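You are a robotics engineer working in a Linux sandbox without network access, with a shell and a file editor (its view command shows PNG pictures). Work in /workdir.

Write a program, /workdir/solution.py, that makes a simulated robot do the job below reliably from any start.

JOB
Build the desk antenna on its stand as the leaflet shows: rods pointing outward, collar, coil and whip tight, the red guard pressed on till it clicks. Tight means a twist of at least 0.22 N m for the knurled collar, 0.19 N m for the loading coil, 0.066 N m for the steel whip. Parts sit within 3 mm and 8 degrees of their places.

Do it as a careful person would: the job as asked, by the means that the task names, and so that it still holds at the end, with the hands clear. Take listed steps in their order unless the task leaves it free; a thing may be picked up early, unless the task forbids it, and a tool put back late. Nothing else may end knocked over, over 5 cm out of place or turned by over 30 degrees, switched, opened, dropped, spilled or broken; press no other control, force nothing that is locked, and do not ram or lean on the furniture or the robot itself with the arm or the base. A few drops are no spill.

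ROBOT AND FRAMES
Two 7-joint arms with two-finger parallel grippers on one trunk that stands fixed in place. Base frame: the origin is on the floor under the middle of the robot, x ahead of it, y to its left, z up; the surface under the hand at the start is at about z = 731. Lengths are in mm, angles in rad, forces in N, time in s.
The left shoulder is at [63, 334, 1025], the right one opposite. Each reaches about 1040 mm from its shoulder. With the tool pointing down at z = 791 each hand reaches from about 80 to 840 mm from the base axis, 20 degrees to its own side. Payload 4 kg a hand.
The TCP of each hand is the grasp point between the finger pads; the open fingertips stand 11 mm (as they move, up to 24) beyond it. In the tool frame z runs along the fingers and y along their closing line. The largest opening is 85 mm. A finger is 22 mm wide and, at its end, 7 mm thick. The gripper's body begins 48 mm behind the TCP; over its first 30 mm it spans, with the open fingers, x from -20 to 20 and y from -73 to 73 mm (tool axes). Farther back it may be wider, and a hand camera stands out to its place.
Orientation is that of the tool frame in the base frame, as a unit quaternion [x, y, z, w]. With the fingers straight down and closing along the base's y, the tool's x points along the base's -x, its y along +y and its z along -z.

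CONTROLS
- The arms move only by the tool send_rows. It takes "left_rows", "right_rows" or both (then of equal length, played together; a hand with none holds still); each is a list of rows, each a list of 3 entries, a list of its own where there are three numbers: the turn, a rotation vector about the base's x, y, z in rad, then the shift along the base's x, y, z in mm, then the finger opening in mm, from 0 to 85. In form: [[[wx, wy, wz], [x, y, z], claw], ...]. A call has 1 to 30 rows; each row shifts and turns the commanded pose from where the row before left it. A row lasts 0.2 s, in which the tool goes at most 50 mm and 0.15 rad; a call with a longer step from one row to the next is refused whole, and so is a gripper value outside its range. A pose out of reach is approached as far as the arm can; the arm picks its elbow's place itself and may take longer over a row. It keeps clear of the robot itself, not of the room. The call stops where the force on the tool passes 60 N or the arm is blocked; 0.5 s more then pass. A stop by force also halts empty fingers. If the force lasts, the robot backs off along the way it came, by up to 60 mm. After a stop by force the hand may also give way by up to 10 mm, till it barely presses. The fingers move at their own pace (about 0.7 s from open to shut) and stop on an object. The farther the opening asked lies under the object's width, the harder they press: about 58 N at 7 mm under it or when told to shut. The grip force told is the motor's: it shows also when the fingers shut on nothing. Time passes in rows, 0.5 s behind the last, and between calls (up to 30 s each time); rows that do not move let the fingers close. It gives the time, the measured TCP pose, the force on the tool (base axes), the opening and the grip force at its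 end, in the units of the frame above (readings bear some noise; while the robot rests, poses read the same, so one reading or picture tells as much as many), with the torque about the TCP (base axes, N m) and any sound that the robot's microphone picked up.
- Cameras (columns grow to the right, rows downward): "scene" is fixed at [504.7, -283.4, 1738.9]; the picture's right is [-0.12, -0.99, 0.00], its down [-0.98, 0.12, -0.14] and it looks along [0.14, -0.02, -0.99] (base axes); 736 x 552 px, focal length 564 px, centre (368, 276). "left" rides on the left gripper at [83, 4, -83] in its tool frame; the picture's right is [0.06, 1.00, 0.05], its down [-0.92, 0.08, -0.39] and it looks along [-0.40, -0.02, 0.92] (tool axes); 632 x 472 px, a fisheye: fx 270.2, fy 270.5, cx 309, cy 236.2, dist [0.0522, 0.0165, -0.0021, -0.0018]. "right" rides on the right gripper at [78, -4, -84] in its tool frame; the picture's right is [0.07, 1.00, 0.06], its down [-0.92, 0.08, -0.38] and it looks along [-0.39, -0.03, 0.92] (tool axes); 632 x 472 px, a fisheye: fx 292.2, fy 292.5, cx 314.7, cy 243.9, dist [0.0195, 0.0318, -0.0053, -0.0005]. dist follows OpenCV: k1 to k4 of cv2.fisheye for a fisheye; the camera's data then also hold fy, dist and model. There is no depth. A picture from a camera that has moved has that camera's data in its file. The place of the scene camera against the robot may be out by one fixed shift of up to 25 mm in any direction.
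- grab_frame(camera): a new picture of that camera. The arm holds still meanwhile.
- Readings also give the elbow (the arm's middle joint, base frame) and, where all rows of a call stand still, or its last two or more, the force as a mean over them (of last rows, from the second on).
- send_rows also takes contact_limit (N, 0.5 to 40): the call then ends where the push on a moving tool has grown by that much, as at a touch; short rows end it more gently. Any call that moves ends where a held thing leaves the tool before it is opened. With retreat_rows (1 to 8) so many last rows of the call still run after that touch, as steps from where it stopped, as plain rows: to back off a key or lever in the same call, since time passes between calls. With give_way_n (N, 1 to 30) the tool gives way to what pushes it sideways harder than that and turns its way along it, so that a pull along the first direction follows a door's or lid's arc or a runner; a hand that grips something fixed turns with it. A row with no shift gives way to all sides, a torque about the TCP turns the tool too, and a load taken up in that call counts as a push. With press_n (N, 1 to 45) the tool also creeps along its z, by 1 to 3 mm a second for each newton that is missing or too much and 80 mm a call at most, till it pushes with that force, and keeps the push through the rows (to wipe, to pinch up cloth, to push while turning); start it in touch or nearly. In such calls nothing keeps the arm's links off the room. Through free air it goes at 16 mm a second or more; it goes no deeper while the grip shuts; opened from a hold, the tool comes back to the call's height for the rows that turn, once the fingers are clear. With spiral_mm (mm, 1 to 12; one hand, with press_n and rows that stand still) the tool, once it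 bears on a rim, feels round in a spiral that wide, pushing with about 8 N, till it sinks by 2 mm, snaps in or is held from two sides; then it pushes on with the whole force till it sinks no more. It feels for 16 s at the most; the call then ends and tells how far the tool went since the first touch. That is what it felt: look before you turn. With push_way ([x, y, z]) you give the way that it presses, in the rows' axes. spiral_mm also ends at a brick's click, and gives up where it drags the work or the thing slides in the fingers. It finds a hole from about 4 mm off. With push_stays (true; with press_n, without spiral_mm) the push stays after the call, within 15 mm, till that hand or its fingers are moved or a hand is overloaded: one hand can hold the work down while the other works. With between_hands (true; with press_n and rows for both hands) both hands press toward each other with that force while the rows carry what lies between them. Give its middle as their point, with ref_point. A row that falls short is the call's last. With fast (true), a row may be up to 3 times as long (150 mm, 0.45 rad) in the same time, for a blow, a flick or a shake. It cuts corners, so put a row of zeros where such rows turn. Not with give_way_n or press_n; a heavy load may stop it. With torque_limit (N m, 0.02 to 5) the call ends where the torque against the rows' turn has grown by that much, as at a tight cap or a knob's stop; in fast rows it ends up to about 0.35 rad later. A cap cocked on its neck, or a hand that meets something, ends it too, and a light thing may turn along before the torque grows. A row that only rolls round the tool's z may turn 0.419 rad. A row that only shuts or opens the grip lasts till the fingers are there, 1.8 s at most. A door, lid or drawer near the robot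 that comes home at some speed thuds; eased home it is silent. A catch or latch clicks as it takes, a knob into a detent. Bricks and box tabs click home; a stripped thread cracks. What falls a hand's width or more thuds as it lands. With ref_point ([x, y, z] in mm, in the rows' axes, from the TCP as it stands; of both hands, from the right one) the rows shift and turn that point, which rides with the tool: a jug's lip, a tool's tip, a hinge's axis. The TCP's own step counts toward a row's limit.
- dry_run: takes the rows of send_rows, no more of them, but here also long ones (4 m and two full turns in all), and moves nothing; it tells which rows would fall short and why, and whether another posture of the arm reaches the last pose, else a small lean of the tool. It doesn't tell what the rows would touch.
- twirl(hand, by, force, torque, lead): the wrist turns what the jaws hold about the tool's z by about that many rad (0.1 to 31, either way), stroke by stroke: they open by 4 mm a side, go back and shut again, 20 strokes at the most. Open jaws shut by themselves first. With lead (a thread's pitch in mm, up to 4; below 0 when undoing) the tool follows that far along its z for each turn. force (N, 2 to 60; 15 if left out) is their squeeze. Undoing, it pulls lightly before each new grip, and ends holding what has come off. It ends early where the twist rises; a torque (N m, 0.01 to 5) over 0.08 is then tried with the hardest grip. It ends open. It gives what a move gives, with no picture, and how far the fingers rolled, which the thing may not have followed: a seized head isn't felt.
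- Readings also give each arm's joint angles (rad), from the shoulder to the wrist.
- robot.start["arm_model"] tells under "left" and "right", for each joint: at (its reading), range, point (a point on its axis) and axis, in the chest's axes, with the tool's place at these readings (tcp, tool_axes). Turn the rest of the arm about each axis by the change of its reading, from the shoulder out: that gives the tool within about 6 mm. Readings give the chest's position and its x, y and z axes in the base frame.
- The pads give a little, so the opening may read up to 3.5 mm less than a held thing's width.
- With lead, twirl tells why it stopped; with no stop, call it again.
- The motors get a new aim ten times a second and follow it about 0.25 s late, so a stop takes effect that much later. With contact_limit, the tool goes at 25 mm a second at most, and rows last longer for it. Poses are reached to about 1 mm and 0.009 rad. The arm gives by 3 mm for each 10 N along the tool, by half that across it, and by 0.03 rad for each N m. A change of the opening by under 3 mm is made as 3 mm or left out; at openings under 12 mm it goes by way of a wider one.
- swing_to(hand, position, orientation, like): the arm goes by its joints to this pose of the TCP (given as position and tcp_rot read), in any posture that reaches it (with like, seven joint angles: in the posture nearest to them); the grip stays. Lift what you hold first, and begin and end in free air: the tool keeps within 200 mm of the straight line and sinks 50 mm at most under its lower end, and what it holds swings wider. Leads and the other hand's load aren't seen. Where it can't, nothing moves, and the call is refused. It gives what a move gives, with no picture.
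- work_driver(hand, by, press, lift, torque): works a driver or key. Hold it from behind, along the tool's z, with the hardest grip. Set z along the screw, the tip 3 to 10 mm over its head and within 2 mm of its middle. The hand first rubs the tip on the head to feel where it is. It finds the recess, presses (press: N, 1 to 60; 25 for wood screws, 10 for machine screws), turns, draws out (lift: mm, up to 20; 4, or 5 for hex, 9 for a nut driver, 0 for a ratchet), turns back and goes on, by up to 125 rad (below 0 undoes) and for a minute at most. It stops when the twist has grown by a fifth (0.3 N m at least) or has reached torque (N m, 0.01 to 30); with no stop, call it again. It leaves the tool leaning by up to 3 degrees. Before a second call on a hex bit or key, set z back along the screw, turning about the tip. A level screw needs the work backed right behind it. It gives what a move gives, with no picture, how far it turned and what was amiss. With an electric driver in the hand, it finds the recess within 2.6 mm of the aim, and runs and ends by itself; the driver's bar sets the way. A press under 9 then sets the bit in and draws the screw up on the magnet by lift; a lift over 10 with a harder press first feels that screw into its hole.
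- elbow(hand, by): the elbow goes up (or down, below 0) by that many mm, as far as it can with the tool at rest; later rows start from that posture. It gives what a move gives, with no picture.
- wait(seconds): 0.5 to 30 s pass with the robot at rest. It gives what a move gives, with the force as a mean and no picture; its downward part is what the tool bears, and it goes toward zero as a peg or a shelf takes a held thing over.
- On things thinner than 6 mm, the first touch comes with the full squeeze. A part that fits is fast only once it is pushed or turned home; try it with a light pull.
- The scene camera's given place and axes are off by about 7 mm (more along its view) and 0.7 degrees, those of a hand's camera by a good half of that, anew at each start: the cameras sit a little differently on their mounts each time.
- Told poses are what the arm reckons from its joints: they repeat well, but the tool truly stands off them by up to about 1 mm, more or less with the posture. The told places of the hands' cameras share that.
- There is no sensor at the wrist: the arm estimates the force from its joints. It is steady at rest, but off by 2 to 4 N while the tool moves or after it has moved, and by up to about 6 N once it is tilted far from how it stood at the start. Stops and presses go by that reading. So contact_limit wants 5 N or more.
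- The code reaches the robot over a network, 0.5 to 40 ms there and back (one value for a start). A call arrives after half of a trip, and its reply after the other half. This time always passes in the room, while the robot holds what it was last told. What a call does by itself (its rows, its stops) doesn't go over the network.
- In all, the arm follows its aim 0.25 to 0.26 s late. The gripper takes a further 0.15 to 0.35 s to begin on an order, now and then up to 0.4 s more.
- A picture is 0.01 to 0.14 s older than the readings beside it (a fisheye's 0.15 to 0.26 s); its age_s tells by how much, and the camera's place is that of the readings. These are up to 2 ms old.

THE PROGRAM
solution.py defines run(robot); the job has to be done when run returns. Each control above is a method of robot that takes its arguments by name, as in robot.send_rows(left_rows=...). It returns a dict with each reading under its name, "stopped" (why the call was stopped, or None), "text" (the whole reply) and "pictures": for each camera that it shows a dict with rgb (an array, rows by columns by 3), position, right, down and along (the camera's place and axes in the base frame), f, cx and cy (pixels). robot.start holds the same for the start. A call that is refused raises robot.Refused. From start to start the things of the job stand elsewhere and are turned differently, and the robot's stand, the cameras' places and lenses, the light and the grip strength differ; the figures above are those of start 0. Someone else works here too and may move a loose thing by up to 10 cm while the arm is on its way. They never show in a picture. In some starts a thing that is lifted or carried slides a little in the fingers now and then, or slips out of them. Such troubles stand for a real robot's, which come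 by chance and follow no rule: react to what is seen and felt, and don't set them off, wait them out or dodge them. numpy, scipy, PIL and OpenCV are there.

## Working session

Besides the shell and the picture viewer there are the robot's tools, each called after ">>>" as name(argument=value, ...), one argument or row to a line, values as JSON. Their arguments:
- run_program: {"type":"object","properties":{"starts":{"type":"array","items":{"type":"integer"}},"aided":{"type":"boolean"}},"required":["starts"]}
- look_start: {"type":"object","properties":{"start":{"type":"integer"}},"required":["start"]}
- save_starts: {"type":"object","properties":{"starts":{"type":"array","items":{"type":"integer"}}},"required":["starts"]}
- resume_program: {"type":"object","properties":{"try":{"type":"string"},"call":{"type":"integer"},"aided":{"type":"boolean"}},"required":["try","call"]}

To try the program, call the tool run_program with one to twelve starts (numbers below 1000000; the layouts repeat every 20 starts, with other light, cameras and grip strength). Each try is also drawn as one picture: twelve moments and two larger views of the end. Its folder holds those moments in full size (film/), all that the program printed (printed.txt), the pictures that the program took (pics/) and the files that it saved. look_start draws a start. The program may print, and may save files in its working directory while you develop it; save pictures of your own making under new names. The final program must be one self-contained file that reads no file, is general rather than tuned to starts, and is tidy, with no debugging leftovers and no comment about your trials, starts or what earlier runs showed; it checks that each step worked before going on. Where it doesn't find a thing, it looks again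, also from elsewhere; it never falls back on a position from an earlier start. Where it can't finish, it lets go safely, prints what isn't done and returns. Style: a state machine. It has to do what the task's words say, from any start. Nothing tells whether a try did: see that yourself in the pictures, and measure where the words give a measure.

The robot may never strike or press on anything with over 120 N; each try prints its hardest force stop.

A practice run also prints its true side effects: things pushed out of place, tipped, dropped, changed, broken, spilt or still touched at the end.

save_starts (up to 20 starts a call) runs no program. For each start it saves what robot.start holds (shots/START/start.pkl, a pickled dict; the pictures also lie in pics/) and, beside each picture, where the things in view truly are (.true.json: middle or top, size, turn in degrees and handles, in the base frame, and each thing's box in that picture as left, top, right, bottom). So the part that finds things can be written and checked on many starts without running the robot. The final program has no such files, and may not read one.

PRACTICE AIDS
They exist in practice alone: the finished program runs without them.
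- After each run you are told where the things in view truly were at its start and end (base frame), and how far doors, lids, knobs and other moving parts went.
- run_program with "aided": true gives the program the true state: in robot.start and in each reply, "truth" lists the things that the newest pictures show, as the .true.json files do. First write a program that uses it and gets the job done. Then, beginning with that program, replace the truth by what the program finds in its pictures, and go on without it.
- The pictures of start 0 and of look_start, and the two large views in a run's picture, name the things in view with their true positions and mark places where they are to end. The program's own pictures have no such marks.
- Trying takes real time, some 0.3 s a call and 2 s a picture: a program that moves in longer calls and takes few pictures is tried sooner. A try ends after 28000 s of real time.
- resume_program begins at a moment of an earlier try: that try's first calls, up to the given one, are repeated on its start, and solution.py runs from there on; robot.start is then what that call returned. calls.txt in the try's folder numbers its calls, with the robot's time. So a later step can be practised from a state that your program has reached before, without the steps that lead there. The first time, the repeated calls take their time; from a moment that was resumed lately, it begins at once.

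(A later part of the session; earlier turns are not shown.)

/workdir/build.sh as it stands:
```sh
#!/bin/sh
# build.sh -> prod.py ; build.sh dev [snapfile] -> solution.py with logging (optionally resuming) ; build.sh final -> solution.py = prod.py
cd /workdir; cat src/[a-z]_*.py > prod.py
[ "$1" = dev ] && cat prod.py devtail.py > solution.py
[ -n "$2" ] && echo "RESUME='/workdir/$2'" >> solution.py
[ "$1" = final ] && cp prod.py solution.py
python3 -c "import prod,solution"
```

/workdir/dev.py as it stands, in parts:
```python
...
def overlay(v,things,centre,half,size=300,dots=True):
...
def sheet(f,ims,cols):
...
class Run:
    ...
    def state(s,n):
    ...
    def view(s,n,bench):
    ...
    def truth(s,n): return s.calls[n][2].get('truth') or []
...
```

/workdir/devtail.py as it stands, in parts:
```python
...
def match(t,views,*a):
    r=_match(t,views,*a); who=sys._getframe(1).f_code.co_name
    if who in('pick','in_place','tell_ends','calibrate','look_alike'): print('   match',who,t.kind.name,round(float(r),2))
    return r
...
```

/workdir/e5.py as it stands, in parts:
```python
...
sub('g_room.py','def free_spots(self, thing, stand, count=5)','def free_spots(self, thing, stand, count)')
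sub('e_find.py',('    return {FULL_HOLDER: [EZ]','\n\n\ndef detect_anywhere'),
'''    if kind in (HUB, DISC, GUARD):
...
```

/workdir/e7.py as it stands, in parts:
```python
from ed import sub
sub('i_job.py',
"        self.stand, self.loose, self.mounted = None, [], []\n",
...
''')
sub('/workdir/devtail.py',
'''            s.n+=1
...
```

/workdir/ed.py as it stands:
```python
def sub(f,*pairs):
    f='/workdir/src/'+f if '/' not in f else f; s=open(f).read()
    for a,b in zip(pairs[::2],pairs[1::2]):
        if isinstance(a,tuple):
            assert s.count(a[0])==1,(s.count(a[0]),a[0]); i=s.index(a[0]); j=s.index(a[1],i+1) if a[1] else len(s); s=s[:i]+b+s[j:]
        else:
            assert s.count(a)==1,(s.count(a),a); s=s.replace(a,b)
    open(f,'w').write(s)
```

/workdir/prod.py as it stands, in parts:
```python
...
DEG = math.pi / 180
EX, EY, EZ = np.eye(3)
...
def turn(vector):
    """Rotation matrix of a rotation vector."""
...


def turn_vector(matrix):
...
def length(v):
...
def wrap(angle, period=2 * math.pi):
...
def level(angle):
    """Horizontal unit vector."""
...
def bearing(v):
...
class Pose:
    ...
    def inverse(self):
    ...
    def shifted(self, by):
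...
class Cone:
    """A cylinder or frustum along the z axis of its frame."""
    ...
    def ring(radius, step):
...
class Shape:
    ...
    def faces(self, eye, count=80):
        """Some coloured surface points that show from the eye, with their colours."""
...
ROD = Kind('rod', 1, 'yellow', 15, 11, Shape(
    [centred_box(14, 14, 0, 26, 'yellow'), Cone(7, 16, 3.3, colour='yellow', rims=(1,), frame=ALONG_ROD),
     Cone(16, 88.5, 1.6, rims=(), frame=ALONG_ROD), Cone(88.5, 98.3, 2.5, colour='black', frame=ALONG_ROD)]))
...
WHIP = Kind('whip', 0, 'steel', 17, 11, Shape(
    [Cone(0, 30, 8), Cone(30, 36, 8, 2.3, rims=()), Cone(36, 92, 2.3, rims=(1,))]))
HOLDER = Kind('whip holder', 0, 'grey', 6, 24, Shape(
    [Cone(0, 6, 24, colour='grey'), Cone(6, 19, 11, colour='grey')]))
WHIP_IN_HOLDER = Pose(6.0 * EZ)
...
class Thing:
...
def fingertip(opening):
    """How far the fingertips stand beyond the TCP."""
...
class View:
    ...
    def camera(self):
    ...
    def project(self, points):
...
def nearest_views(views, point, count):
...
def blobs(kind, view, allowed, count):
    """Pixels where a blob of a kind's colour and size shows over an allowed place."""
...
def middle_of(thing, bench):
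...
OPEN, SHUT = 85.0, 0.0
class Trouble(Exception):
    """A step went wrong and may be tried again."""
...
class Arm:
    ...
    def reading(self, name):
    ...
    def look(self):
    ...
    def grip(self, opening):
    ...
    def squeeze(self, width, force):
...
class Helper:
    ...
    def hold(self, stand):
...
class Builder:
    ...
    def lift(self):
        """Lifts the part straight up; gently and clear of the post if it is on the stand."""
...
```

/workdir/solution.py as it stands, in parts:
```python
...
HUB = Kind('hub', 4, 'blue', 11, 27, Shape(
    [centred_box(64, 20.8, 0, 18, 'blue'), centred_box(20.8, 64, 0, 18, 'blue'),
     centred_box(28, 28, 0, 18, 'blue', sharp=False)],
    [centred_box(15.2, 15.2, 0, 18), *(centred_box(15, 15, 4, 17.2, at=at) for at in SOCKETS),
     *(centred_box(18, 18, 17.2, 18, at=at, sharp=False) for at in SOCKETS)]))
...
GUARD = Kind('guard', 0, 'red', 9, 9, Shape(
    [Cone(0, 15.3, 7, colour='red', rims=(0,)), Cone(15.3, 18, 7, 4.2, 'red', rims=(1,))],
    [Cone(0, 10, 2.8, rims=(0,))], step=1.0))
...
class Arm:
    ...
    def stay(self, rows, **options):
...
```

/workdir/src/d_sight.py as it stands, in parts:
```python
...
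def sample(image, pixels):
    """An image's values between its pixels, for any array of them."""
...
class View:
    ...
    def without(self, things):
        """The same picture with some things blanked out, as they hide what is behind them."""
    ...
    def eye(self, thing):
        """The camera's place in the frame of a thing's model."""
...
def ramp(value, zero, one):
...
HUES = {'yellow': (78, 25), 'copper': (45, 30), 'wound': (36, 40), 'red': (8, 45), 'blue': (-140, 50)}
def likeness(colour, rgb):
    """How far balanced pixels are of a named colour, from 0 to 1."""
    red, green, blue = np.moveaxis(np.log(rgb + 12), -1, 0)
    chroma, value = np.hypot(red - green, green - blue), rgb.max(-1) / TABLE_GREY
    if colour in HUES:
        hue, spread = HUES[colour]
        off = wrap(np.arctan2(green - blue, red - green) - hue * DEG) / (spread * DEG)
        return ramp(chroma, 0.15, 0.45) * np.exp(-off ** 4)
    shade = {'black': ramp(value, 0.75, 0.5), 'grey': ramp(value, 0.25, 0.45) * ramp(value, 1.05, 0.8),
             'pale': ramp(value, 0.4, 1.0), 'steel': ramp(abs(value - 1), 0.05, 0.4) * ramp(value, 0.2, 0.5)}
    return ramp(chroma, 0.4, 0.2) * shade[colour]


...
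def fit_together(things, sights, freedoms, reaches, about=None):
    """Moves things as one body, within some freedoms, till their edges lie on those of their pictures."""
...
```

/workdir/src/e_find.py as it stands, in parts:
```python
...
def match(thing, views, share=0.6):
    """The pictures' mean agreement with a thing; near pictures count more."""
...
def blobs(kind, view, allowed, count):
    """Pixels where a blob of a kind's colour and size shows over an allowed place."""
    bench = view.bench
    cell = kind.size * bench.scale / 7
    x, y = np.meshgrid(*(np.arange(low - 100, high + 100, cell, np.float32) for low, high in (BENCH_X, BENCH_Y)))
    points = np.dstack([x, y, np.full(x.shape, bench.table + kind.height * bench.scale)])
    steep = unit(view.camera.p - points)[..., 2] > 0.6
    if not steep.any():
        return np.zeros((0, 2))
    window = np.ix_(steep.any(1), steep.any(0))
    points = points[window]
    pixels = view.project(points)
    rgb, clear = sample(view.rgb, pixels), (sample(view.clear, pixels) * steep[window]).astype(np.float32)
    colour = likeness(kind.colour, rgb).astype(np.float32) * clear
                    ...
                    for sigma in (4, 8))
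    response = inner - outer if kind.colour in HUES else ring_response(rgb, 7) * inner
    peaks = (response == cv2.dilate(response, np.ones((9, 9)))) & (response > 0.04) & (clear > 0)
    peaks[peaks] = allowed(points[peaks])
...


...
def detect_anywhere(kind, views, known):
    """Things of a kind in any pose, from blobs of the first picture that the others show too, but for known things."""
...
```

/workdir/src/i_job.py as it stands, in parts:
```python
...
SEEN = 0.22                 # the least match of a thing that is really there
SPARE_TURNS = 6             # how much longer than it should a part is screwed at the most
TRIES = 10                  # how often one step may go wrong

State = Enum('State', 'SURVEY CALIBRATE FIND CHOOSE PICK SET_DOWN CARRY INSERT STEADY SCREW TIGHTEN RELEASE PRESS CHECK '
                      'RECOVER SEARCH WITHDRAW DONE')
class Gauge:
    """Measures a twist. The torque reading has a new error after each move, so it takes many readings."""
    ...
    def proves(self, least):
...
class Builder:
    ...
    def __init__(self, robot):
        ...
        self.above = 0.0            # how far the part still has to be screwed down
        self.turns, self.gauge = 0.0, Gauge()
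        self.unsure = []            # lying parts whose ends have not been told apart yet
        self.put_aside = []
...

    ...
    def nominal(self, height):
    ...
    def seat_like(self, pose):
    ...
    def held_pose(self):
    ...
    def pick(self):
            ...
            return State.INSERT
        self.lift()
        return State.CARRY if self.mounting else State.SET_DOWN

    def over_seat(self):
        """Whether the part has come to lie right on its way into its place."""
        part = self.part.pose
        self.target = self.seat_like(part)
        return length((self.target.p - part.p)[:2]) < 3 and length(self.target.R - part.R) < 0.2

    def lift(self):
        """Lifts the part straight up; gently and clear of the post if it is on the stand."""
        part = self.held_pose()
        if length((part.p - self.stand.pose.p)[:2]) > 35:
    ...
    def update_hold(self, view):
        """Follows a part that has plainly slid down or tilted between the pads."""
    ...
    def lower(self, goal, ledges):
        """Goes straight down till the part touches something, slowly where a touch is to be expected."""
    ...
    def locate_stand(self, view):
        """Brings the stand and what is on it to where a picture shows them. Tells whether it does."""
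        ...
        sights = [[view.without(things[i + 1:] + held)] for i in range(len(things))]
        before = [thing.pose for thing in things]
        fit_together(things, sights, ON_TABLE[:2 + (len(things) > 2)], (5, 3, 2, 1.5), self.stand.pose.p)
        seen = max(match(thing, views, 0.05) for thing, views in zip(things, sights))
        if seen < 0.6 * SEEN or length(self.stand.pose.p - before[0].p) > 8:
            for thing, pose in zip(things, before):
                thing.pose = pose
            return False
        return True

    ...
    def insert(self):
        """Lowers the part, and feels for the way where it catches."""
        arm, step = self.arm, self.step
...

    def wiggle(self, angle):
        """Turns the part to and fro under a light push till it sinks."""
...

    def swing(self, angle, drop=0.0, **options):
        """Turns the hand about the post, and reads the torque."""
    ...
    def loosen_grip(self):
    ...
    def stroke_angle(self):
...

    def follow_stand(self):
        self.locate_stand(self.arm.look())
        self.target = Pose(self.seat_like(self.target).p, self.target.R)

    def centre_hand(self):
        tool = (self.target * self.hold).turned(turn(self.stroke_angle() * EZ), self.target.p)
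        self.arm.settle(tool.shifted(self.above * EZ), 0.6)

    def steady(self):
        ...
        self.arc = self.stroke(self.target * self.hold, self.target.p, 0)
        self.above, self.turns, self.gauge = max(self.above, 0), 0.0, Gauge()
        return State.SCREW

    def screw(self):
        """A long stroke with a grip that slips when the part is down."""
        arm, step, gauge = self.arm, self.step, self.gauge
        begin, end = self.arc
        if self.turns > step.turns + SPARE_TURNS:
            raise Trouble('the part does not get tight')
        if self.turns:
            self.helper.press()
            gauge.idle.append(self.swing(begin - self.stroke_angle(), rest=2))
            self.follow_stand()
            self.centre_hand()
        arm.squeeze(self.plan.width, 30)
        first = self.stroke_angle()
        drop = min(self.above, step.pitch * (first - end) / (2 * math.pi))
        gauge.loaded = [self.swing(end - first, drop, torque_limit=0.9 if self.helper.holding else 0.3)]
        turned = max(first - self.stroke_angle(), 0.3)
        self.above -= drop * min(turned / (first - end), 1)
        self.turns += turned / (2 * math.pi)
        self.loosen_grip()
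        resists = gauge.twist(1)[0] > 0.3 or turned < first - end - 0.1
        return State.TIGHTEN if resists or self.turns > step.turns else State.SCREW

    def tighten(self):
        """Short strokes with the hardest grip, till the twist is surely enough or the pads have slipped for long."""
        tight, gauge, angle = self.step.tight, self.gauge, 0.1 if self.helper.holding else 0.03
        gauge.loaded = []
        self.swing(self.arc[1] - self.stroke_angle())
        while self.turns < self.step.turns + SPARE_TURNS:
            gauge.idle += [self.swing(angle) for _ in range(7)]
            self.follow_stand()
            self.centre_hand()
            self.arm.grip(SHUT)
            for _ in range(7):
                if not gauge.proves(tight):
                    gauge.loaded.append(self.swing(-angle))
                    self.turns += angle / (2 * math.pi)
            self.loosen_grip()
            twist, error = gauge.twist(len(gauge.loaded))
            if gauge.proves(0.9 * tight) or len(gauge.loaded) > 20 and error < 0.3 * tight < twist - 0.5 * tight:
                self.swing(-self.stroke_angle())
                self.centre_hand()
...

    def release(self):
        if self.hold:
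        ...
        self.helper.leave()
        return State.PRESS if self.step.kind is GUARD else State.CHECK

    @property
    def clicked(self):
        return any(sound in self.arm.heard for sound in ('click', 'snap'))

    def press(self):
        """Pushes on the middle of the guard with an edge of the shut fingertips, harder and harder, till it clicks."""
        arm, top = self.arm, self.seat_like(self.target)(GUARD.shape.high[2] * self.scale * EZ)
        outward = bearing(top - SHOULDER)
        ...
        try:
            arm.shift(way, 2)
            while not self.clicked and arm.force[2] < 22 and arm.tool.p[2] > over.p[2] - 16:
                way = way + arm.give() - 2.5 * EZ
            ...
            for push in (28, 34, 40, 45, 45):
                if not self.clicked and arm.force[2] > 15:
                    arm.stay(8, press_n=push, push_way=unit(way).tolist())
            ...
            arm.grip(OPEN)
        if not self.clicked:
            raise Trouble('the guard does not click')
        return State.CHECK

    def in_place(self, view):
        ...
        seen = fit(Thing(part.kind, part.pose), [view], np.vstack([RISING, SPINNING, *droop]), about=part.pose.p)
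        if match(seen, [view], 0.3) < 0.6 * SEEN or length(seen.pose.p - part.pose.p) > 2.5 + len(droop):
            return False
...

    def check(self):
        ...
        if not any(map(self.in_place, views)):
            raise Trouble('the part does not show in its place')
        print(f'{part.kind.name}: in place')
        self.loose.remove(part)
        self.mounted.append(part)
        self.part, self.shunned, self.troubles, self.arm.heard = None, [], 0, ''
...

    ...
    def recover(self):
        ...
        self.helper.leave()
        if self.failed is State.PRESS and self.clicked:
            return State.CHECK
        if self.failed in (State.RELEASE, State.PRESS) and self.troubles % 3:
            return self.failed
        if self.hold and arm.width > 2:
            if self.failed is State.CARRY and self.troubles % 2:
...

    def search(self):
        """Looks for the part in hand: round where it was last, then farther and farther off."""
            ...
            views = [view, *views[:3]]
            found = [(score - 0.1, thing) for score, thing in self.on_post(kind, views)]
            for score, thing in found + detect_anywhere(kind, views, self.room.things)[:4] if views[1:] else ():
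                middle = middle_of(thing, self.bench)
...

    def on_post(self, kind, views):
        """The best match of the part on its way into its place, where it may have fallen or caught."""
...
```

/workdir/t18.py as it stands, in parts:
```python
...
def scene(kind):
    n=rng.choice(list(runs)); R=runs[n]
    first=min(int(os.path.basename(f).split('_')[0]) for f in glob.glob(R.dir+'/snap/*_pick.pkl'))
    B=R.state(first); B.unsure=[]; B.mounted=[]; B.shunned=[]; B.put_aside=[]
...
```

View /workdir/v/a.png

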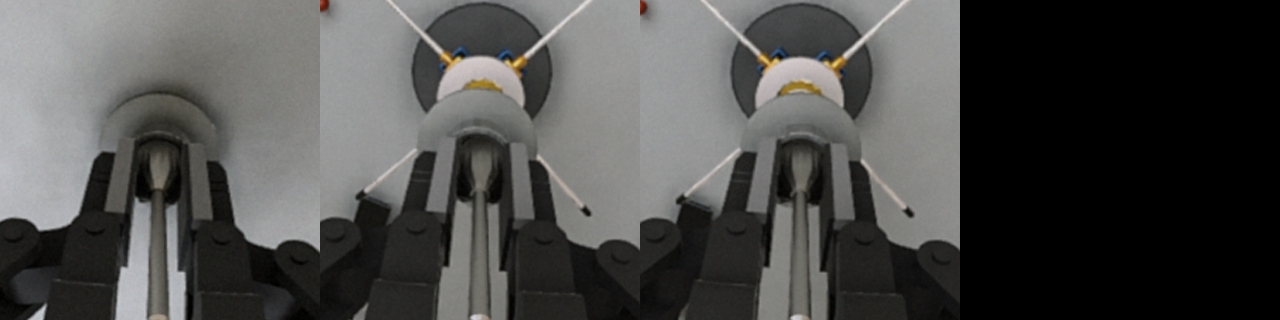

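```bash
cd /workdir
python3 - <<'E'
from dev import *
R=Run('021_start3'); B=R.state(655)
ims=[]
for n in R.pics:
    if n>655:
        T=[t for t in R.truth(n) if t['name']=='steel whip']
        if T:
            c=np.array(T[0]['centre']); v=R.view(n,B.bench); px=blobs(WHIP,v,lambda p:p[:,0]>0,30)
            mid=c-level(T[0]['yaw']*DEG)*29*B.scale
            d=np.linalg.norm(px-v.project(mid),axis=1) if len(px) else np.array([99])
            print(n,T[0]['centre'],T[0]['tilt'],round(length(c-v.camera.p)),'rank',d.argmin(),d.min().round(1),[(t['centre'],t['tilt']) for t in R.truth(n) if t['name']=='whip holder'])
            ims.append(overlay(v,[],c,75,250))
sheet('v/a.png',ims[:10],5)
E
```

```text
658 [678.0, -525.0, 751.0] 90 316 rank 17 36.0 [([633.0, -131.0, 752.0], 0)]
661 [678.0, -525.0, 751.0] 90 282 rank 26 28.9 [([633.0, -131.0, 752.0], 0)]
664 [678.0, -525.0, 751.0] 90 247 rank 23 38.0 []
667 [678.0, -525.0, 751.0] 90 285 rank 4 238.6 []
670 [678.0, -525.0, 751.0] 90 275 rank 17 37.8 [([633.0, -131.0, 752.0], 0)]
673 [678.0, -525.0, 751.0] 90 391 rank 0 100.5 [([633.0, -131.0, 752.0], 0)]
676 [678.0, -525.0, 751.0] 90 259 rank 27 107.4 [([633.0, -131.0, 752.0], 0)]
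679 [678.0, -525.0, 751.0] 90 319 rank 23 21.6 [([633.0, -131.0, 752.0], 0)]
682 [678.0, -525.0, 751.0] 90 405 rank 0 93.3 [([633.0, -131.0, 752.0], 0)]
685 [678.0, -525.0, 751.0] 90 303 rank 21 178.3 [([633.0, -131.0, 752.0], 0)]
688 [678.0, -525.0, 751.0] 90 357 rank 5 106.5 [([633.0, -131.0, 752.0], 0)]
691 [678.0, -525.0, 751.0] 90 390 rank 15 373.5 []
694 [678.0, -525.0, 751.0] 90 430 rank 24 364.3 []
697 [678.0, -525.0, 751.0] 90 387 rank 2 422.2 []
701 [678.0, -525.0, 751.0] 90 482 rank 19 273.9 []
704 [678.0, -525.0, 751.0] 90 425 rank 8 379.2 []
707 [678.0, -525.0, 751.0] 90 543 rank 20 285.9 []
711 [678.0, -525.0, 751.0] 90 372 rank 2 484.8 []
715 [678.0, -525.0, 751.0] 90 494 rank 9 271.7 []
718 [678.0, -525.0, 751.0] 90 442 rank 28 353.9 []
721 [678.0, -525.0, 751.0] 90 473 rank 14 401.9 []
724 [678.0, -525.0, 751.0] 90 334 rank 18 26.0 []
727 [678.0, -525.0, 751.0] 90 467 rank 13 410.0 []
731 [678.0, -525.0, 751.0] 90 585 rank 16 247.2 []
734 [678.0, -525.0, 751.0] 90 539 rank 24 165.3 []
737 [678.0, -525.0, 751.0] 90 293 rank 5 26.0 []
740 [678.0, -525.0, 751.0] 90 411 rank 0 99 []
743 [678.0, -525.0, 751.0] 90 369 rank 7 32.0 [([633.0, -131.0, 752.0], 0)]
746 [678.0, -525.0, 751.0] 90 362 rank 12 29.8 [([633.0, -131.0, 752.0], 0)]
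749 [678.0, -525.0, 751.0] 90 431 rank 27 69.1 [([633.0, -131.0, 752.0], 0)]
752 [678.0, -525.0, 751.0] 90 332 rank 4 222.1 [([633.0, -131.0, 752.0], 0)]
755 [678.0, -525.0, 751.0] 90 377 rank 17 120.8 [([633.0, -131.0, 752.0], 0)]
758 [678.0, -525.0, 751.0] 90 488 rank 10 118.4 [([633.0, -131.0, 752.0], 0)]
761 [678.0, -525.0, 751.0] 90 376 rank 4 240.9 [([633.0, -131.0, 752.0], 0)]
764 [678.0, -525.0, 751.0] 90 423 rank 1 159.5 [([633.0, -131.0, 752.0], 0)]
767 [678.0, -525.0, 751.0] 90 438 rank 4 356.2 [([633.0, -131.0, 752.0], 0)]
770 [678.0, -525.0, 751.0] 90 586 rank 25 308.2 [([633.0, -131.0, 752.0], 0)]
773 [678.0, -525.0, 751.0] 90 747 rank 22 285.7 []
776 [678.0, -525.0, 751.0] 90 687 rank 1 145.5 []
779 [678.0, -525.0, 751.0] 90 510 rank 3 81.0 [([633.0, -131.0, 752.0], 0)]
782 [678.0, -525.0, 751.0] 90 752 rank 12 257.0 []
785 [678.0, -525.0, 751.0] 90 638 rank 27 427.8 []
788 [678.0, -525.0, 751.0] 90 706 rank 1 127.8 []
791 [678.0, -525.0, 751.0] 90 502 rank 12 193.3 [([633.0, -131.0, 752.0], 0)]
794 [678.0, -525.0, 751.0] 90 632 rank 23 193.3 []
```

View /workdir/v/a.png

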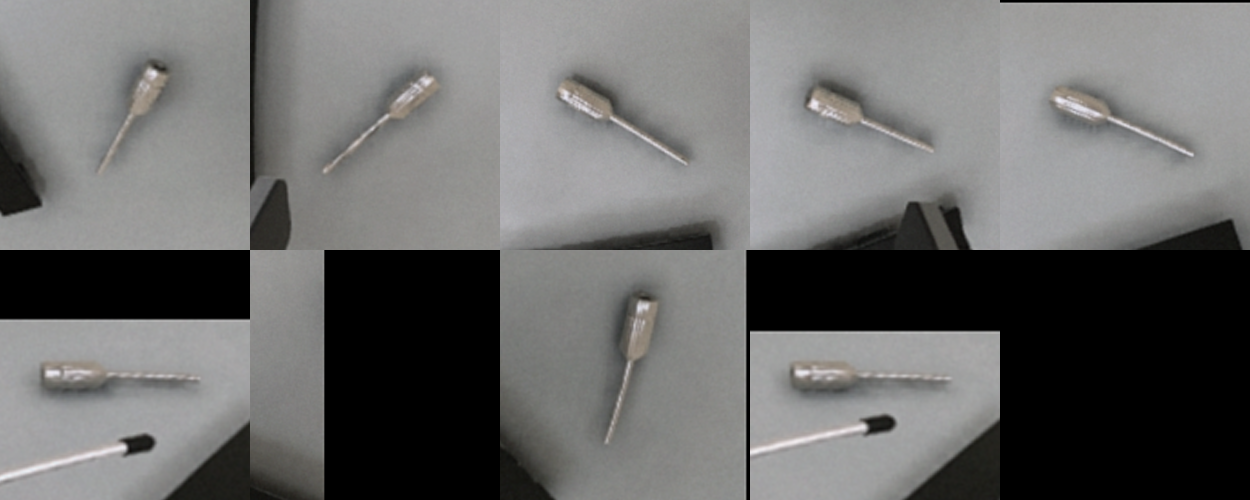

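```bash
cd /workdir && sed -n '51,75p' src/d_sight.py; python3 - <<'E'
from dev import *
def stats(v,t):
    pts,_=WHIP.shape.faces(v.eye(t)); pts=pts[(pts[:,2]>14)&(pts[:,2]<33)]; px=v.project(t.pose(pts*[.7,.7,1]*v.bench.scale)); px=px[sample(v.clear,px)>0]
    if len(px)<10: return None
    c=sample(v.rgb,px); L=np.log(c+12); ring=v.project(middle_of(t,v.bench)*[1,1,0]+[0,0,v.bench.table]+45*Cone.ring(45,5)); T=np.log(sample(v.rgb,ring)+12)
    return [*np.percentile(L[:,0]-L[:,2],[20,50,80]),np.median(L[:,0]-L[:,1]),*np.percentile(c.max(1)/160,[20,50,80]),np.median(T[:,0]-T[:,2]),np.median(T[:,0]-T[:,1]),np.subtract(*np.percentile(T[:,0]-T[:,2],[80,20]))]
R=Run('021_start3'); B=R.state(655); c=np.array([678,-525,751.]); d=level(131*DEG)
t=Thing(WHIP,Pose(c-46*B.scale*d,turn(131*DEG*EZ)@turn(90*DEG*EY)))
for n in (658,661,664,670,679): print(n,np.array(stats(R.view(n,B.bench),t)))
for s in (1,2,3,4,5,7,9,10):
    R=Run(f'014_start{s}'); first=min(int(os.path.basename(f).split('_')[0]) for f in glob.glob(R.dir+'/snap/*_pick.pkl')); B=R.state(first); t=[x for x in B.loose if x.kind is WHIP][0]
    vs=nearest_views([R.view(n,B.bench) for n in R.pics if n<25],t.pose.p,3)
    print('s',s,np.mean([x for x in (stats(v,t) for v in vs) if x],0))
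E
```

```text
class View:
    """A picture of the hand's fisheye camera."""

    def __init__(self, picture, tool, opening, bench):
        self.told = Pose(np.array(picture['position'], float),
                         np.array([picture['right'], picture['down'], picture['along']], float).T)
        self.tool, self.opening, self.bench = tool, opening, bench
        self.focal = np.array([picture['f'], picture['fy']])
        self.centre = np.array([picture['cx'], picture['cy']])
        self.bend = np.r_[np.array(picture['dist'])[::-1], 1.0]
        self.rgb = np.asarray(picture['rgb'], np.float32)
        self.masked_for = None
        black = np.linalg.norm(np.argwhere(self.rgb[:100].max(-1) < 6)[:, ::-1] - self.centre, axis=1)
        self.lens_radius = int(np.percentile(np.r_[black[black > 290], 340], 2))
        self.rgb *= TABLE_GREY / self.table_colour()

    def table_colour(self):
        pixels = np.argwhere(self.clear[::8, ::8])[:, ::-1] * 8
        x, y, _ = self.on_level(pixels, self.bench.table).T
        colours = self.rgb[pixels[:, 1], pixels[:, 0]]
        inside = within_bench(x, y)
        colours = colours[inside] if inside.sum() > 100 else colours
        brightness = colours.sum(1)
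        return np.median(colours[brightness > 0.6 * np.percentile(brightness, 70)], 0) + 1e-3

658 None
661 None
664 None
670 None
679 None
s 1 nan
s 2 nan
s 3 nan
s 4 nan
s 5 nan
s 7 nan
s 9 nan
s 10 nan
numpy/_core/fromnumeric.py:3860: RuntimeWarning: Mean of empty slice.
  return _methods._mean(a, axis=axis, dtype=dtype,
numpy/_core/_methods.py:144: RuntimeWarning: invalid value encountered in scalar divide
  ret = ret.dtype.type(ret / rcount)
```

```bash
cd /workdir && cat > t22.py <<'E'
from dev import *
def stats(v,t):
    pts=np.array([[x,y,z] for x in (-4,0,4) for y in (-4,0,4) for z in range(16,31,2)]); px=v.project(t.pose(pts*v.bench.scale)); px=px[sample(v.clear,px)>0]
    if len(px)<10: return None
    c=sample(v.rgb,px); L=np.log(c+12); ring=v.project(middle_of(t,v.bench)*[1,1,0]+[0,0,v.bench.table]+45*Cone.ring(45,5)); T=np.log(sample(v.rgb,ring)+12)
    return [*np.percentile(L[:,0]-L[:,2],[20,50,80]),np.median(L[:,0]-L[:,1]),*np.percentile(c.max(1)/160,[20,50,80]),np.median(T[:,0]-T[:,2]),np.median(T[:,0]-T[:,1]),np.subtract(*np.percentile(T[:,0]-T[:,2],[80,20]))]
R=Run('021_start3'); B=R.state(655); c=np.array([678,-525,751.]); d=level(131*DEG)
t=Thing(WHIP,Pose(c-46*B.scale*d,turn(131*DEG*EZ)@turn(90*DEG*EY)))
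for n in (658,661,664,670,679): print(n,np.array(stats(R.view(n,B.bench),t)))
for s in (1,2,3,4,5,7,9,10):
    R=Run(f'014_start{s}'); first=min(int(os.path.basename(f).split('_')[0]) for f in glob.glob(R.dir+'/snap/*_pick.pkl')); B=R.state(first); t=[x for x in B.loose if x.kind is WHIP][0]
    vs=nearest_views([R.view(n,B.bench) for n in R.pics if n<25],t.pose.p,3)
    print('s',s,np.mean([x for x in (stats(v,t) for v in vs) if x],0))
E
python3 t22.py; sed -n '99,135p' src/d_sight.py; sed -n '42,49p' src/d_sight.py
```

```text
658 [ 0.    0.01  0.01 -0.    0.88  0.91  0.93  0.   -0.    0.02]
661 [0.02 0.02 0.02 0.   0.85 0.88 0.88 0.02 0.   0.01]
664 [ 0.    0.01  0.02 -0.    0.88  0.92  0.94  0.01  0.    0.02]
670 [-0.   -0.    0.   -0.    0.96  0.98  0.99  0.    0.    0.03]
679 [ 0.01  0.01  0.01 -0.    0.8   0.82  0.83  0.02  0.    0.01]
s 1 [ 0.1   0.12  0.14  0.02  0.72  0.77  0.88  0.01 -0.    0.01]
s 2 [ 0.04  0.07  0.09 -0.01  0.69  0.74  0.81  0.   -0.    0.01]
s 3 [ 0.07  0.08  0.09  0.02  0.69  0.75  0.82 -0.   -0.    0.01]
s 4 [ 0.08  0.11  0.13  0.04  0.71  0.77  0.84 -0.   -0.    0.02]
s 5 [ 0.08  0.09  0.11  0.01  0.67  0.73  0.8   0.   -0.    0.01]
s 7 [ 0.05  0.07  0.09  0.01  0.84  0.92  0.97 -0.   -0.    0.02]
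s 9 [0.07 0.1  0.12 0.02 0.85 0.92 1.   0.   0.   0.02]
s 10 [ 0.06  0.08  0.1   0.02  0.68  0.72  0.81 -0.   -0.    0.02]
    def clear(self):
        """1 where the room shows, 0 on the fingers and beyond the lens's circle."""
        if self.masked_for is not self.bench.mount:
            self.masked_for = self.bench.mount
            mask = np.zeros(self.rgb.shape[:2], np.uint8)
            cv2.circle(mask, tuple(map(int, self.centre)), self.lens_radius, 1, -1)
            for box in (*finger_boxes(self.opening), Box([-20, -75, -75], [20, 0, -48]), Box([-20, 0, -75], [20, 75, -48])):
                outline = self.project(self.tool(np.vstack([joined(box.creases(6))[0], box.lattice((), 1)])))
                cv2.fillConvexPoly(mask, cv2.convexHull(outline.astype(np.int32)), 0)
            self.mask = cv2.erode(mask, np.ones((9, 9), np.uint8), borderValue=0)
        return self.mask

    def without(self, things):
        """The same picture with some things blanked out, as they hide what is behind them."""
        mask = self.clear.copy()
        for thing in things:
            for solid in thing.kind.shape.solids:
                outline = self.project(thing.pose(joined(solid.skin(4))[0] * self.bench.scale))
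                outline = cv2.convexHull(np.round(outline).astype(np.int32))
                cv2.fillConvexPoly(mask, outline, 0)
                cv2.polylines(mask, [outline], True, 0, 5)
        other = copy.copy(self)
        other.mask = mask
        return other

    def eye(self, thing):
        """The camera's place in the frame of a thing's model."""
        return thing.pose.inverse()(self.camera.p) / self.bench.scale

    def edges(self, thing):
        """A thing's visible edges: points in the room, their pixels, and the normals there."""
        points, along = thing.kind.shape.edges(self.eye(thing))
        points = thing.pose(points * self.bench.scale)
        pixels = self.project(points)
        tangents = self.project(points + 0.1 * along @ thing.pose.R.T) - pixels
        keep = sample(self.clear, pixels) > 0
        return points[keep], pixels[keep], unit(tangents[keep])[:, ::-1] * [1, -1]
def grain_of(rgb):
    """The direction of a picture's edges as a doubled angle, of length 0 (none) to 1 (sharp)."""
    soft = cv2.GaussianBlur(rgb, (0, 0), 0.6)
    dx, dy = (cv2.Sobel(soft, cv2.CV_32F, i, 1 - i, scale=1 / 8) for i in (1, 0))
    doubled = np.dstack([(dx * dx - dy * dy).sum(2), 2 * (dx * dy).sum(2)])
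    power = (dx * dx + dy * dy).sum(2)
    return doubled / (0.5 * power + 0.5 * cv2.dilate(power, np.ones((3, 3))) + 60)[..., None]
```

```bash
cd /workdir && cat > e8.py <<'E'
from ed import sub
sub('d_sight.py',
"'steel': ramp(abs(value - 1), 0.05, 0.4) * ramp(value, 0.2, 0.5)}",
"'steel': ramp(red - blue + ramp(value, 1.2, 3), 0.02, 0.08) * ramp(value, 0.3, 0.55)}")
sub('e_find.py',
"if kind.colour in HUES else ring_response", "if kind.colour in (*HUES, 'steel') else ring_response")
sub('i_job.py',
'''        self.lift()
        return State.CARRY if self.mounting else State.SET_DOWN
''','''        self.lift()
        if part.kind is WHIP and self.holder_hangs():
            raise Trouble('the holder hangs on the whip')
        return State.CARRY if self.mounting else State.SET_DOWN

    def holder_hangs(self):
        """Whether the whip has lifted its holder along."""
        view, whip = self.arm.look(), Thing(WHIP, self.held_pose())
        stays, hangs = (match(Thing(HOLDER, pose * Pose(-WHIP_IN_HOLDER.p * self.scale)), [view.without([whip])], 0.1)
                        for pose in (self.part.pose, whip.pose.shifted(-EZ)))
        return hangs > max(stays, SEEN)
''',
'''        before = [thing.pose for thing in things]
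        fit_together(''','''        before = [thing.pose for thing in things]
        rods = [(thing, views) for thing, views in zip(things, sights) if thing.kind is ROD]
        if self.helper.way_back:
            spin = max((turn(yaw * DEG * EZ) for yaw in np.arange(-42, 7, 1.5)), key=lambda spin: 0.5 * np.trace(spin) + sum(
                match(Thing(ROD, rod.pose.turned(spin, before[0].p)), views, 0.2) for rod, views in rods))
            for thing in things:
                thing.pose = thing.pose.turned(spin, before[0].p)
        fit_together(''',
('    def follow_stand(self):', '    def centre_hand('), '''    def follow_stand(self):
        """Looks where the stand is now. Tells by how much it was turned along with the part."""
        before = self.stand.pose.R
        self.locate_stand(self.arm.look())
        self.target = Pose(self.seat_like(self.target).p, self.target.R)
        return turn_vector(before @ self.stand.pose.R.T)[2]

''',
('    def screw(self):', '    def release(self):'), '''    def screw(self):
        """One stroke with a light grip. Toward the end of the thread it goes in short steps and feels for the twist."""
        arm, step, gauge = self.arm, self.step, self.gauge
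        begin, end = self.arc
        if self.turns > step.turns + SPARE_TURNS:
            raise Trouble('the part does not get tight')
        if self.turns:
            self.helper.press()
            gauge.idle.append(self.swing(begin - self.stroke_angle(), rest=2))
            if self.follow_stand() > DRAGGED:
                return State.TIGHTEN
            self.centre_hand()
        arm.squeeze(self.plan.width, 30)
        gauge.loaded, left, resists = [], self.stroke_angle() - end, False
        while left > 0.03 and not resists:
            first, angle = self.stroke_angle(), min(max(2 * math.pi * (step.turns - 1.3 - self.turns), 0.14), left)
            drop = min(self.above, step.pitch * angle / (2 * math.pi))
            gauge.loaded.append(self.swing(-angle, drop, torque_limit=0.65))
            turned = first - self.stroke_angle()
            resists = turned < angle - 0.15 or len(gauge.idle) > 3 and gauge.proves(0)
            left, self.above = left - angle, self.above - drop * turned / angle
            self.turns += max(turned, 0.1) / (2 * math.pi)
        self.loosen_grip()
        return State.TIGHTEN if resists or self.turns > step.turns else State.SCREW

    def tighten(self):
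        """Short strokes with the hardest grip, till the twist is surely enough.

        That is so where the readings prove it, where it drags the stand from under the left hand,
        or where the pads have slipped for long at a high enough mean reading.
        """
        tight, gauge, angle = self.step.tight, self.gauge, 0.1 if self.helper.holding else 0.03
        gauge.loaded, dragged, done = [], 0.0, False
        self.swing(np.clip(self.stroke_angle(), self.arc[1], max(self.arc[1], self.arc[0] - 7 * angle)) - self.stroke_angle())
        while self.turns < self.step.turns + SPARE_TURNS:
            gauge.idle += [self.swing(angle) for _ in range(7)]
            self.follow_stand()
            self.centre_hand()
            self.arm.grip(SHUT)
            for _ in range(7):
                if not done:
                    gauge.loaded.append(self.swing(-angle))
                    self.turns += angle / (2 * math.pi)
                    dragged += self.follow_stand() if gauge.twist(1)[0] > 0.2 else 0.0
                    done = gauge.proves(tight) or self.helper.holding and dragged > DRAGGED
            self.loosen_grip()
            twist, error = gauge.twist(len(gauge.loaded))
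            if done or len(gauge.loaded) > 20 and error < 0.3 * tight < twist - 0.5 * tight:
                self.swing(-self.stroke_angle())
                self.centre_hand()
                return State.RELEASE
            if twist < 0.5 * tight:
                break
        return State.SCREW

''',
"TRIES = 10 ", "DRAGGED = 6 * DEG           # a turn of the held stand that only a tight part can bring about\nTRIES = 10 ",
'''            found = [(score - 0.1, thing) for score, thing in self.on_post(kind, views)]
''','''            found = [(score - 0.1, thing) for score, thing in [(match(part, views), copy.copy(part)), *self.on_post(kind, views)]]
''')
E
python3 e8.py && ./build.sh && cat > t23.py <<'E'
from dev import *
R=Run('021_start3'); B=R.state(655); B.room.things=[t for t in B.room.things if t.kind is not WHIP]
vs=[]
for n in (658,661,664):
    vs=[R.view(n,B.bench)]+vs
    if vs[1:]: print(n,[(round(s,2),t.pose.p,t.pose.R[:,2]) for s,t in detect_anywhere(WHIP,vs,B.room.things)[:3]])
for name in ('021_start3','020_start3','020_start4','020_start7','019_start9'):
    R=Run(name); L=open(R.dir+'/log.txt').read(); import re
    n=int(re.search(r'> carry whip call (\d+)',L).group(1)); B=R.state(n)
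    out=[]
    for m in [x for x in R.pics if n-2<=x<n+6]:
        v=R.view(m,B.bench); w=Thing(WHIP,v.tool*B.hold.inverse())
        out.append([round(match(Thing(HOLDER,w.pose.shifted(dz*EZ)*Pose(-WHIP_IN_HOLDER.p*B.scale)),[v.without([w])],0.1),2) for dz in (0,-1,-3,-45)])
    m=max(x for x in R.pics if x<n-2); v=R.view(m,B.bench)
    print(name,np.array(out).tolist(),'pick match',round(match(B.part,[v],0.2),2))
R=Run('021_start3')
for n in (524,535):
    B=R.state(n); B.helper.way_back=[1]; y=bearing(B.stand.pose.R[:,0]); t=time.time(); print(B.locate_stand(R.view(n,B.bench)),wrap(bearing(B.stand.pose.R[:,0])-y)/DEG,time.time()-t)
E
python3 t23.py
```

```text
661 [(np.float64(0.31), array([ 713.  , -499.41,  747.05]), array([-0.77, -0.64, -0.02])), (np.float64(0.2), array([ 709.46, -485.96,  772.34]), array([-0.75, -0.65, -0.1 ]))]
664 [(np.float64(0.35), array([ 711.94, -496.16,  749.6 ]), array([-0.75, -0.66,  0.03]))]
021_start3 [[0.3, 0.3, 0.33, 0.17], [0.12, 0.13, 0.22, 0.06]] pick match 0.64
020_start3 [[0.34, 0.36, 0.3, 0.16], [0.0, 0.0, 0.01, 0.08]] pick match 0.63
020_start4 [[0.31, 0.29, 0.25, 0.31], [0.04, 0.04, 0.03, 0.09]] pick match 0.62
020_start7 [[0.21, 0.24, 0.26, 0.15], [0.06, 0.07, 0.05, 0.05]] pick match 0.57
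019_start9 [[0.4, 0.39, 0.34, 0.14], [0.03, 0.03, 0.01, 0.08]] pick match 0.53
True 0.016243769627418938 0.41526246070861816
True -28.15546607262396 0.41766810417175293
```

```bash
cd /workdir; python3 - <<'E'
from dev import *
R=Run('021_start3')
last=None
for n in list(range(582,590))+list(range(610,656)):
    if R.calls[n][0]!='send_rows': continue
    a=R.calls[n][2]; T={t['name']:t for t in R.truth(n)}
    if 'whip holder' in T and 'steel whip' in T:
        w,h=T['steel whip'],T['whip holder']; s=f"{w['centre'][:2]} {w['foot_top_z'][0]} t{w['tilt']} y{w['yaw']} | {h['centre'][:2]} {h['foot_top_z']} t{h['tilt']} y{h['yaw']} w{a['right_grip_width']:.0f}"
        if s!=last: print(n,a['right_position'][2],s)
        last=s
for name in ('020_start3','020_start7','021_start3'):
    R=Run(name); import re; n=int(re.search(r'> carry whip call (\d+)',open(R.dir+'/log.txt').read()).group(1)); B=R.state(n); print(name,B.hold.p,B.hold.R[:,2],B.plan.hold.p,B.scale,min(B.hold([x,0,fingertip(15)])[2] for x in (-11,11)))
E
```

```text
582 785.7 [768.0, -568.0] 749.0 t0 y-152.0 | [768.0, -568.0] [743.0, 760.0] t0 y-92.0 w32
584 786.7 [769.0, -568.0] 749.0 t0 y-152.0 | [769.0, -568.0] [743.0, 760.0] t0 y-92.0 w15
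586 830.5 [769.0, -569.0] 793.0 t0 y-152.0 | [770.0, -569.0] [785.0, 802.0] t0 y-92.0 w15
588 983.3 [658.0, -259.0] 946.0 t0 y-21.0 | [657.0, -258.0] [938.0, 956.0] t0 y38.0 w15
610 979.6 [645.0, -253.0] 942.0 t0 y-23.0 | [646.0, -254.0] [925.0, 959.0] t19 y52.0 w15
630 981.8 [659.0, -258.0] 939.0 t1 y-72.0 | [633.0, -131.0] [743.0, 760.0] t0 y-79.0 w15
632 982.7 [659.0, -258.0] 940.0 t0 y-72.0 | [633.0, -131.0] [743.0, 760.0] t0 y-79.0 w15
633 981.9 [658.0, -259.0] 939.0 t0 y-73.0 | [633.0, -131.0] [743.0, 760.0] t0 y-79.0 w15
634 983.5 [659.0, -258.0] 941.0 t0 y-73.0 | [633.0, -131.0] [743.0, 760.0] t0 y-79.0 w15
635 983.1 [658.0, -258.0] 941.0 t0 y-73.0 | [633.0, -131.0] [743.0, 760.0] t0 y-79.0 w15
636 982.3 [658.0, -259.0] 940.0 t0 y-73.0 | [633.0, -131.0] [743.0, 760.0] t0 y-79.0 w15
637 983.0 [658.0, -258.0] 940.0 t0 y-73.0 | [633.0, -131.0] [743.0, 760.0] t0 y-79.0 w15
638 974.3 [658.0, -259.0] 932.0 t0 y-73.0 | [633.0, -131.0] [743.0, 760.0] t0 y-79.0 w15
641 974.3 [659.0, -258.0] 932.0 t0 y-74.0 | [633.0, -131.0] [743.0, 760.0] t0 y-79.0 w15
642 974.1 [658.0, -259.0] 932.0 t0 y-73.0 | [633.0, -131.0] [743.0, 760.0] t0 y-79.0 w15
644 974.6 [657.0, -260.0] 932.0 t1 y-74.0 | [633.0, -131.0] [743.0, 760.0] t0 y-79.0 w15
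645 974.0 [658.0, -259.0] 932.0 t0 y-74.0 | [633.0, -131.0] [743.0, 760.0] t0 y-79.0 w15
647 975.1 [657.0, -264.0] 933.0 t1 y-73.0 | [633.0, -131.0] [743.0, 760.0] t0 y-79.0 w15
648 974.2 [658.0, -260.0] 932.0 t1 y-73.0 | [633.0, -131.0] [743.0, 760.0] t0 y-79.0 w15
650 973.9 [659.0, -260.0] 932.0 t0 y-71.0 | [633.0, -131.0] [743.0, 760.0] t0 y-79.0 w15
651 979.7 [659.0, -267.0] 937.0 t2 y-72.0 | [633.0, -131.0] [743.0, 760.0] t0 y-79.0 w15
020_start3 [-2.82  1.63 37.27] [ 0.23 -0.13 -0.97] [-2.91  1.68 36.29] 0.9502835233512825 11.246681924270732
020_start7 [-2.4   0.64 37.51] [ 0.25 -0.07 -0.97] [-3.25  0.87 35.86] 0.932732441596461 11.502515204599579
021_start3 [-2.83  1.63 37.37] [ 0.22 -0.13 -0.97] [-2.91  1.68 36.29] 0.9502835233512825 11.360090453421623
```

```bash
cd /workdir && python3 - <<'E'
from dev import *
for d in sorted(glob.glob('runs/01[3-9]*')+glob.glob('runs/02*')):
    try: R=Run(d[5:])
    except Exception: continue
    last=None
    for n,c in enumerate(R.calls):
        if not c: continue
        name,k,a=c
        if 'spiral_mm' in k and 'clock' in a:
            try: kind=R.state(n).part.kind.name
            except Exception: kind='?'
            print(d[5:],n,kind,k['spiral_mm'],round(a['clock']-last,1),np.round(a['right_ft_force']),(a['stopped'] or '')[-90:],[(x[10:],y) for x,y in a.items() if x.startswith('the ')])
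        last=a.get('clock',last)
E
```

```text
013_start9 174 rod 3 5.5 [-1. -1.  3.] ank and bears again, or is held from two sides; the commanded pose is now the measured one [('tool went since the first touch', [-2.4, 2.0, -13.8])]
013_start9 177 rod 4 17.1 [-0.  1.  6.]  [('tool went since the first touch', [-0.5, 1.3, -0.7])]
013_start9 179 rod 5 17.1 [-4. -5.  8.]  [('tool went since the first touch', [0.9, 1.8, -0.4])]
013_start9 181 rod 6 17.1 [ 0. -4.  8.]  [('tool went since the first touch', [-3.8, -0.7, -0.2])]
014_start1 97 hub 4 6.6 [-0.  1.  0.] ank and bears again, or is held from two sides; the commanded pose is now the measured one [('tool went since the first touch', [-1.2, -0.2, 0.0])]
014_start1 104 hub 6 17.1 [-1. -3.  7.]  [('tool went since the first touch', [0.4, 0.7, 0.0])]
014_start1 181 rod 3 5.5 [-0. -1.  1.] ank and bears again, or is held from two sides; the commanded pose is now the measured one [('tool went since the first touch', [-1.0, 2.9, -15.7])]
014_start1 184 rod 4 17.1 [-0. -2.  9.]  [('tool went since the first touch', [-3.1, 0.0, -0.2])]
014_start1 186 rod 5 17.1 [-4. -1.  8.]  [('tool went since the first touch', [1.7, 0.4, -0.1])]
014_start1 188 rod 6 17.1 [ -1. -10.   8.]  [('tool went since the first touch', [-2.6, 0.0, -0.2])]
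014_start5 67 sleeve 3 8.2 [ 1. -1. -2.] ank and bears again, or is held from two sides; the commanded pose is now the measured one [('tool went since the first touch', [0.6, -0.1, -0.5])]
014_start5 69 sleeve 4 6.8 [ 1. -1. -2.] ank and bears again, or is held from two sides; the commanded pose is now the measured one [('tool went since the first touch', [-1.8, -0.1, 0.1])]
014_start5 71 sleeve 5 8.4 [ 2. -0. -1.] ank and bears again, or is held from two sides; the commanded pose is now the measured one [('tool went since the first touch', [-0.3, 0.0, 0.0])]
014_start5 73 sleeve 6 17.1 [ 7. -6.  6.]  [('tool went since the first touch', [-1.6, 0.3, -0.4])]
014_start9 213 rod 3 17.1 [ 3. -3.  8.]  [('tool went since the first touch', [-0.9, 0.8, 0.0])]
019_start4 205 rod 3 17.9 [-5. -5.  9.]  [('tool went since the first touch', [0.9, 0.9, -0.4])]
021_start3 600 whip 3 17.1 [-4. -4. 10.]  [('tool went since the first touch', [1.2, 1.8, 0.4])]
021_start3 603 whip 4 17.0 [ 3. -1.  7.]  [('tool went since the first touch', [-2.9, -5.1, -1.1])]
021_start3 606 whip 5 17.1 [-4. -2.  8.]  [('tool went since the first touch', [-4.0, 7.0, 0.1])]
021_start3 609 whip 6 17.0 [ 3. -3.  8.]  [('tool went since the first touch', [-6.1, -3.9, -0.5])]
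021_start3 641 whip 3 17.1 [-7. -4.  9.]  [('tool went since the first touch', [0.8, 0.6, 0.2])]
021_start3 644 whip 4 17.1 [4. 2. 7.]  [('tool went since the first touch', [-1.9, -1.5, 0.0])]
021_start3 647 whip 5 17.1 [1. 8. 8.]  [('tool went since the first touch', [-1.3, -4.7, 1.0])]
021_start3 650 whip 6 17.1 [-2.  7.  8.]  [('tool went since the first touch', [0.5, -0.9, 0.1])]
```

```bash
cd /workdir && cat > e9.py <<'E'
from ed import sub
sub('i_job.py',
("        stays, hangs = (match(", "    def over_seat("), '''        stays, *hangs = (match(Thing(HOLDER, pose * Pose(-WHIP_IN_HOLDER.p * self.scale)), [view.without([whip])], 0.1)
                         for pose in (self.part.pose, *(whip.pose.shifted(-sag * EZ) for sag in (0, 2, 4, 6))))
        return max(hangs) > max(stays, (0.6 + 0.2 * self.troubles) * SEEN)

''',
('        """Lowers the part, and feels', '    def wiggle('), '''        """Lowers the part, and feels for the way where it catches. It may have slid some way down in the fingers."""
        arm, step = self.arm, self.step
        ledges = [self.nominal(height) for height in (*step.ledges, step.seat + 4)]
        last, stuck = np.inf, 0
        while stuck < 4:
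            above = self.lower(self.target.p[2], ledges)
            caught = above > last - 1.5
            if caught:
                self.update_hold(arm.look())
                above = self.held_pose().p[2] - self.target.p[2]
            if above < max(step.travel * self.scale + 0.8, 2.0) + 7.0 * (caught and (stuck or not step.travel) > 0):
                self.above = np.clip(above, 0, step.turns * step.pitch + 1)
                return State.STEADY if step.pitch else State.RELEASE
            if caught:
                stuck += 1
                if step.kind is HUB and stuck % 2:
                    self.wiggle(4 * stuck * DEG)
                else:
                    arm.stay(3, press_n=9, spiral_mm=2 + stuck, push_way=[0, 0, -1])
            last = above
        raise Trouble('the part does not go down into its place')

''',
"        self.above, self.turns, self.gauge = max(self.above, 0), 0.0, Gauge()\n", "        self.turns, self.gauge = 0.0, Gauge()\n",
"        return State.PRESS if self.step.kind is GUARD else State.CHECK\n", "        return State.CHECK\n",
'''    def clicked(self):
        return any(sound in self.arm.heard for sound in ('click', 'snap'))
''', '''    def unclicked(self):
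        return self.step.kind is GUARD and not any(sound in self.arm.heard for sound in ('click', 'snap'))
''',
"arm, top = self.arm, self.seat_like(self.target)(GUARD", "arm, top = self.arm, self.part.pose(GUARD",
"while not self.clicked and", "while self.unclicked and",
"if not self.clicked and arm.force", "if self.unclicked and arm.force",
"        if not self.clicked:\n", "        if self.unclicked:\n",
"> 2.5 + len(droop):", "> 2.5 + len(droop) + 3 * self.unclicked:",
'''            raise Trouble('the part does not show in its place')
''', '''            raise Trouble('the part does not show in its place')
        if self.unclicked:
            return State.PRESS
''',
'''        if self.failed is State.PRESS and self.clicked:
            return State.CHECK
        if self.failed in (State.RELEASE, State.PRESS) and self.troubles % 3:
            return self.failed
''', '''        if self.failed is State.PRESS:
            return State.CHECK
        if self.failed is State.RELEASE:
            return State.RELEASE
''')
sub('/workdir/devtail.py', "'look_alike'): print(", "'look_alike') or t.kind is HOLDER: print(")
E
python3 e9.py && ./build.sh dev runs/020_start3/snap/447_choose.pkl && echo "DROPS={'whip':1,'guard':1}" >> solution.py
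```

```text
(no output)
```

>>> resume_program(
  try="020_start3",
  call=447,
  aided=true,
)

```text
start 3: the program ran to its end; ended at 1467 s after 480 calls; force stops 0; side effects: none; picture: runs/022_start3/film.png
truly, at the start (base frame, mm): antenna stand middle [658.0, -255.0, 820.0], turned -179.0 degrees; copper sleeve middle [690.0, -416.0, 768.0], turned -163.0 degrees; cross hub middle [446.0, -309.0, 752.0], turned 127.0 degrees; radial rod middle [510.0, -131.0, 756.0], turned -176.0 degrees; radial rod middle [747.0, -631.0, 756.0], turned 160.0 degrees; radial rod middle [591.0, -644.0, 756.0], turned -73.0 degrees; radial rod middle [799.0, -368.0, 756.0], turned 8.0 degrees; clamp disc middle [368.0, -67.0, 750.0], turned 147.0 degrees; insulator middle [737.0, 71.0, 752.0], turned 84.0 degrees; knurled collar middle [685.0, -2.0, 750.0], turned 169.0 degrees; loading coil middle [777.0, -152.0, 756.0], turned -171.0 degrees; steel whip middle [768.0, -568.0, 793.0], turned -152.0 degrees; tip guard middle [506.0, -244.0, 750.0], turned 168.0 degrees; radial holder middle [595.0, -478.0, 752.0], turned 85.0 degrees; training pack middle [556.0, 120.0, 786.0], turned -72.0 degrees; training pack middle [600.0, 134.0, 786.0], turned -72.0 degrees
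truly, at the end (base frame, mm): antenna stand middle [656.0, -251.0, 820.0], turned 166.0 degrees; copper sleeve middle [657.0, -251.0, 789.0], turned -163.0 degrees; cross hub middle [657.0, -251.0, 824.0], turned -105.0 degrees; radial rod middle [595.0, -235.0, 832.0], turned 165.0 degrees; radial rod middle [639.0, -313.0, 832.0], turned -106.0 degrees; radial rod middle [674.0, -190.0, 832.0], turned 75.0 degrees; radial rod middle [719.0, -269.0, 832.0], turned -16.0 degrees; clamp disc middle [656.0, -251.0, 851.0], turned -7.0 degrees; insulator middle [657.0, -251.0, 880.0], turned -44.0 degrees; knurled collar middle [656.0, -251.0, 864.0], turned -57.0 degrees; loading coil middle [656.0, -251.0, 912.0], turned 126.0 degrees; steel whip middle [656.0, -251.0, 973.0], turned -153.0 degrees; tip guard middle [656.0, -250.0, 1016.0], turned -85.0 degrees; radial holder middle [595.0, -478.0, 752.0], turned 85.0 degrees; power supply middle [461.0, 247.0, 760.0], turned -89.0 degrees; circuit card middle [695.0, 431.0, 769.0], turned -78.0 degrees
The antenna is built.
```

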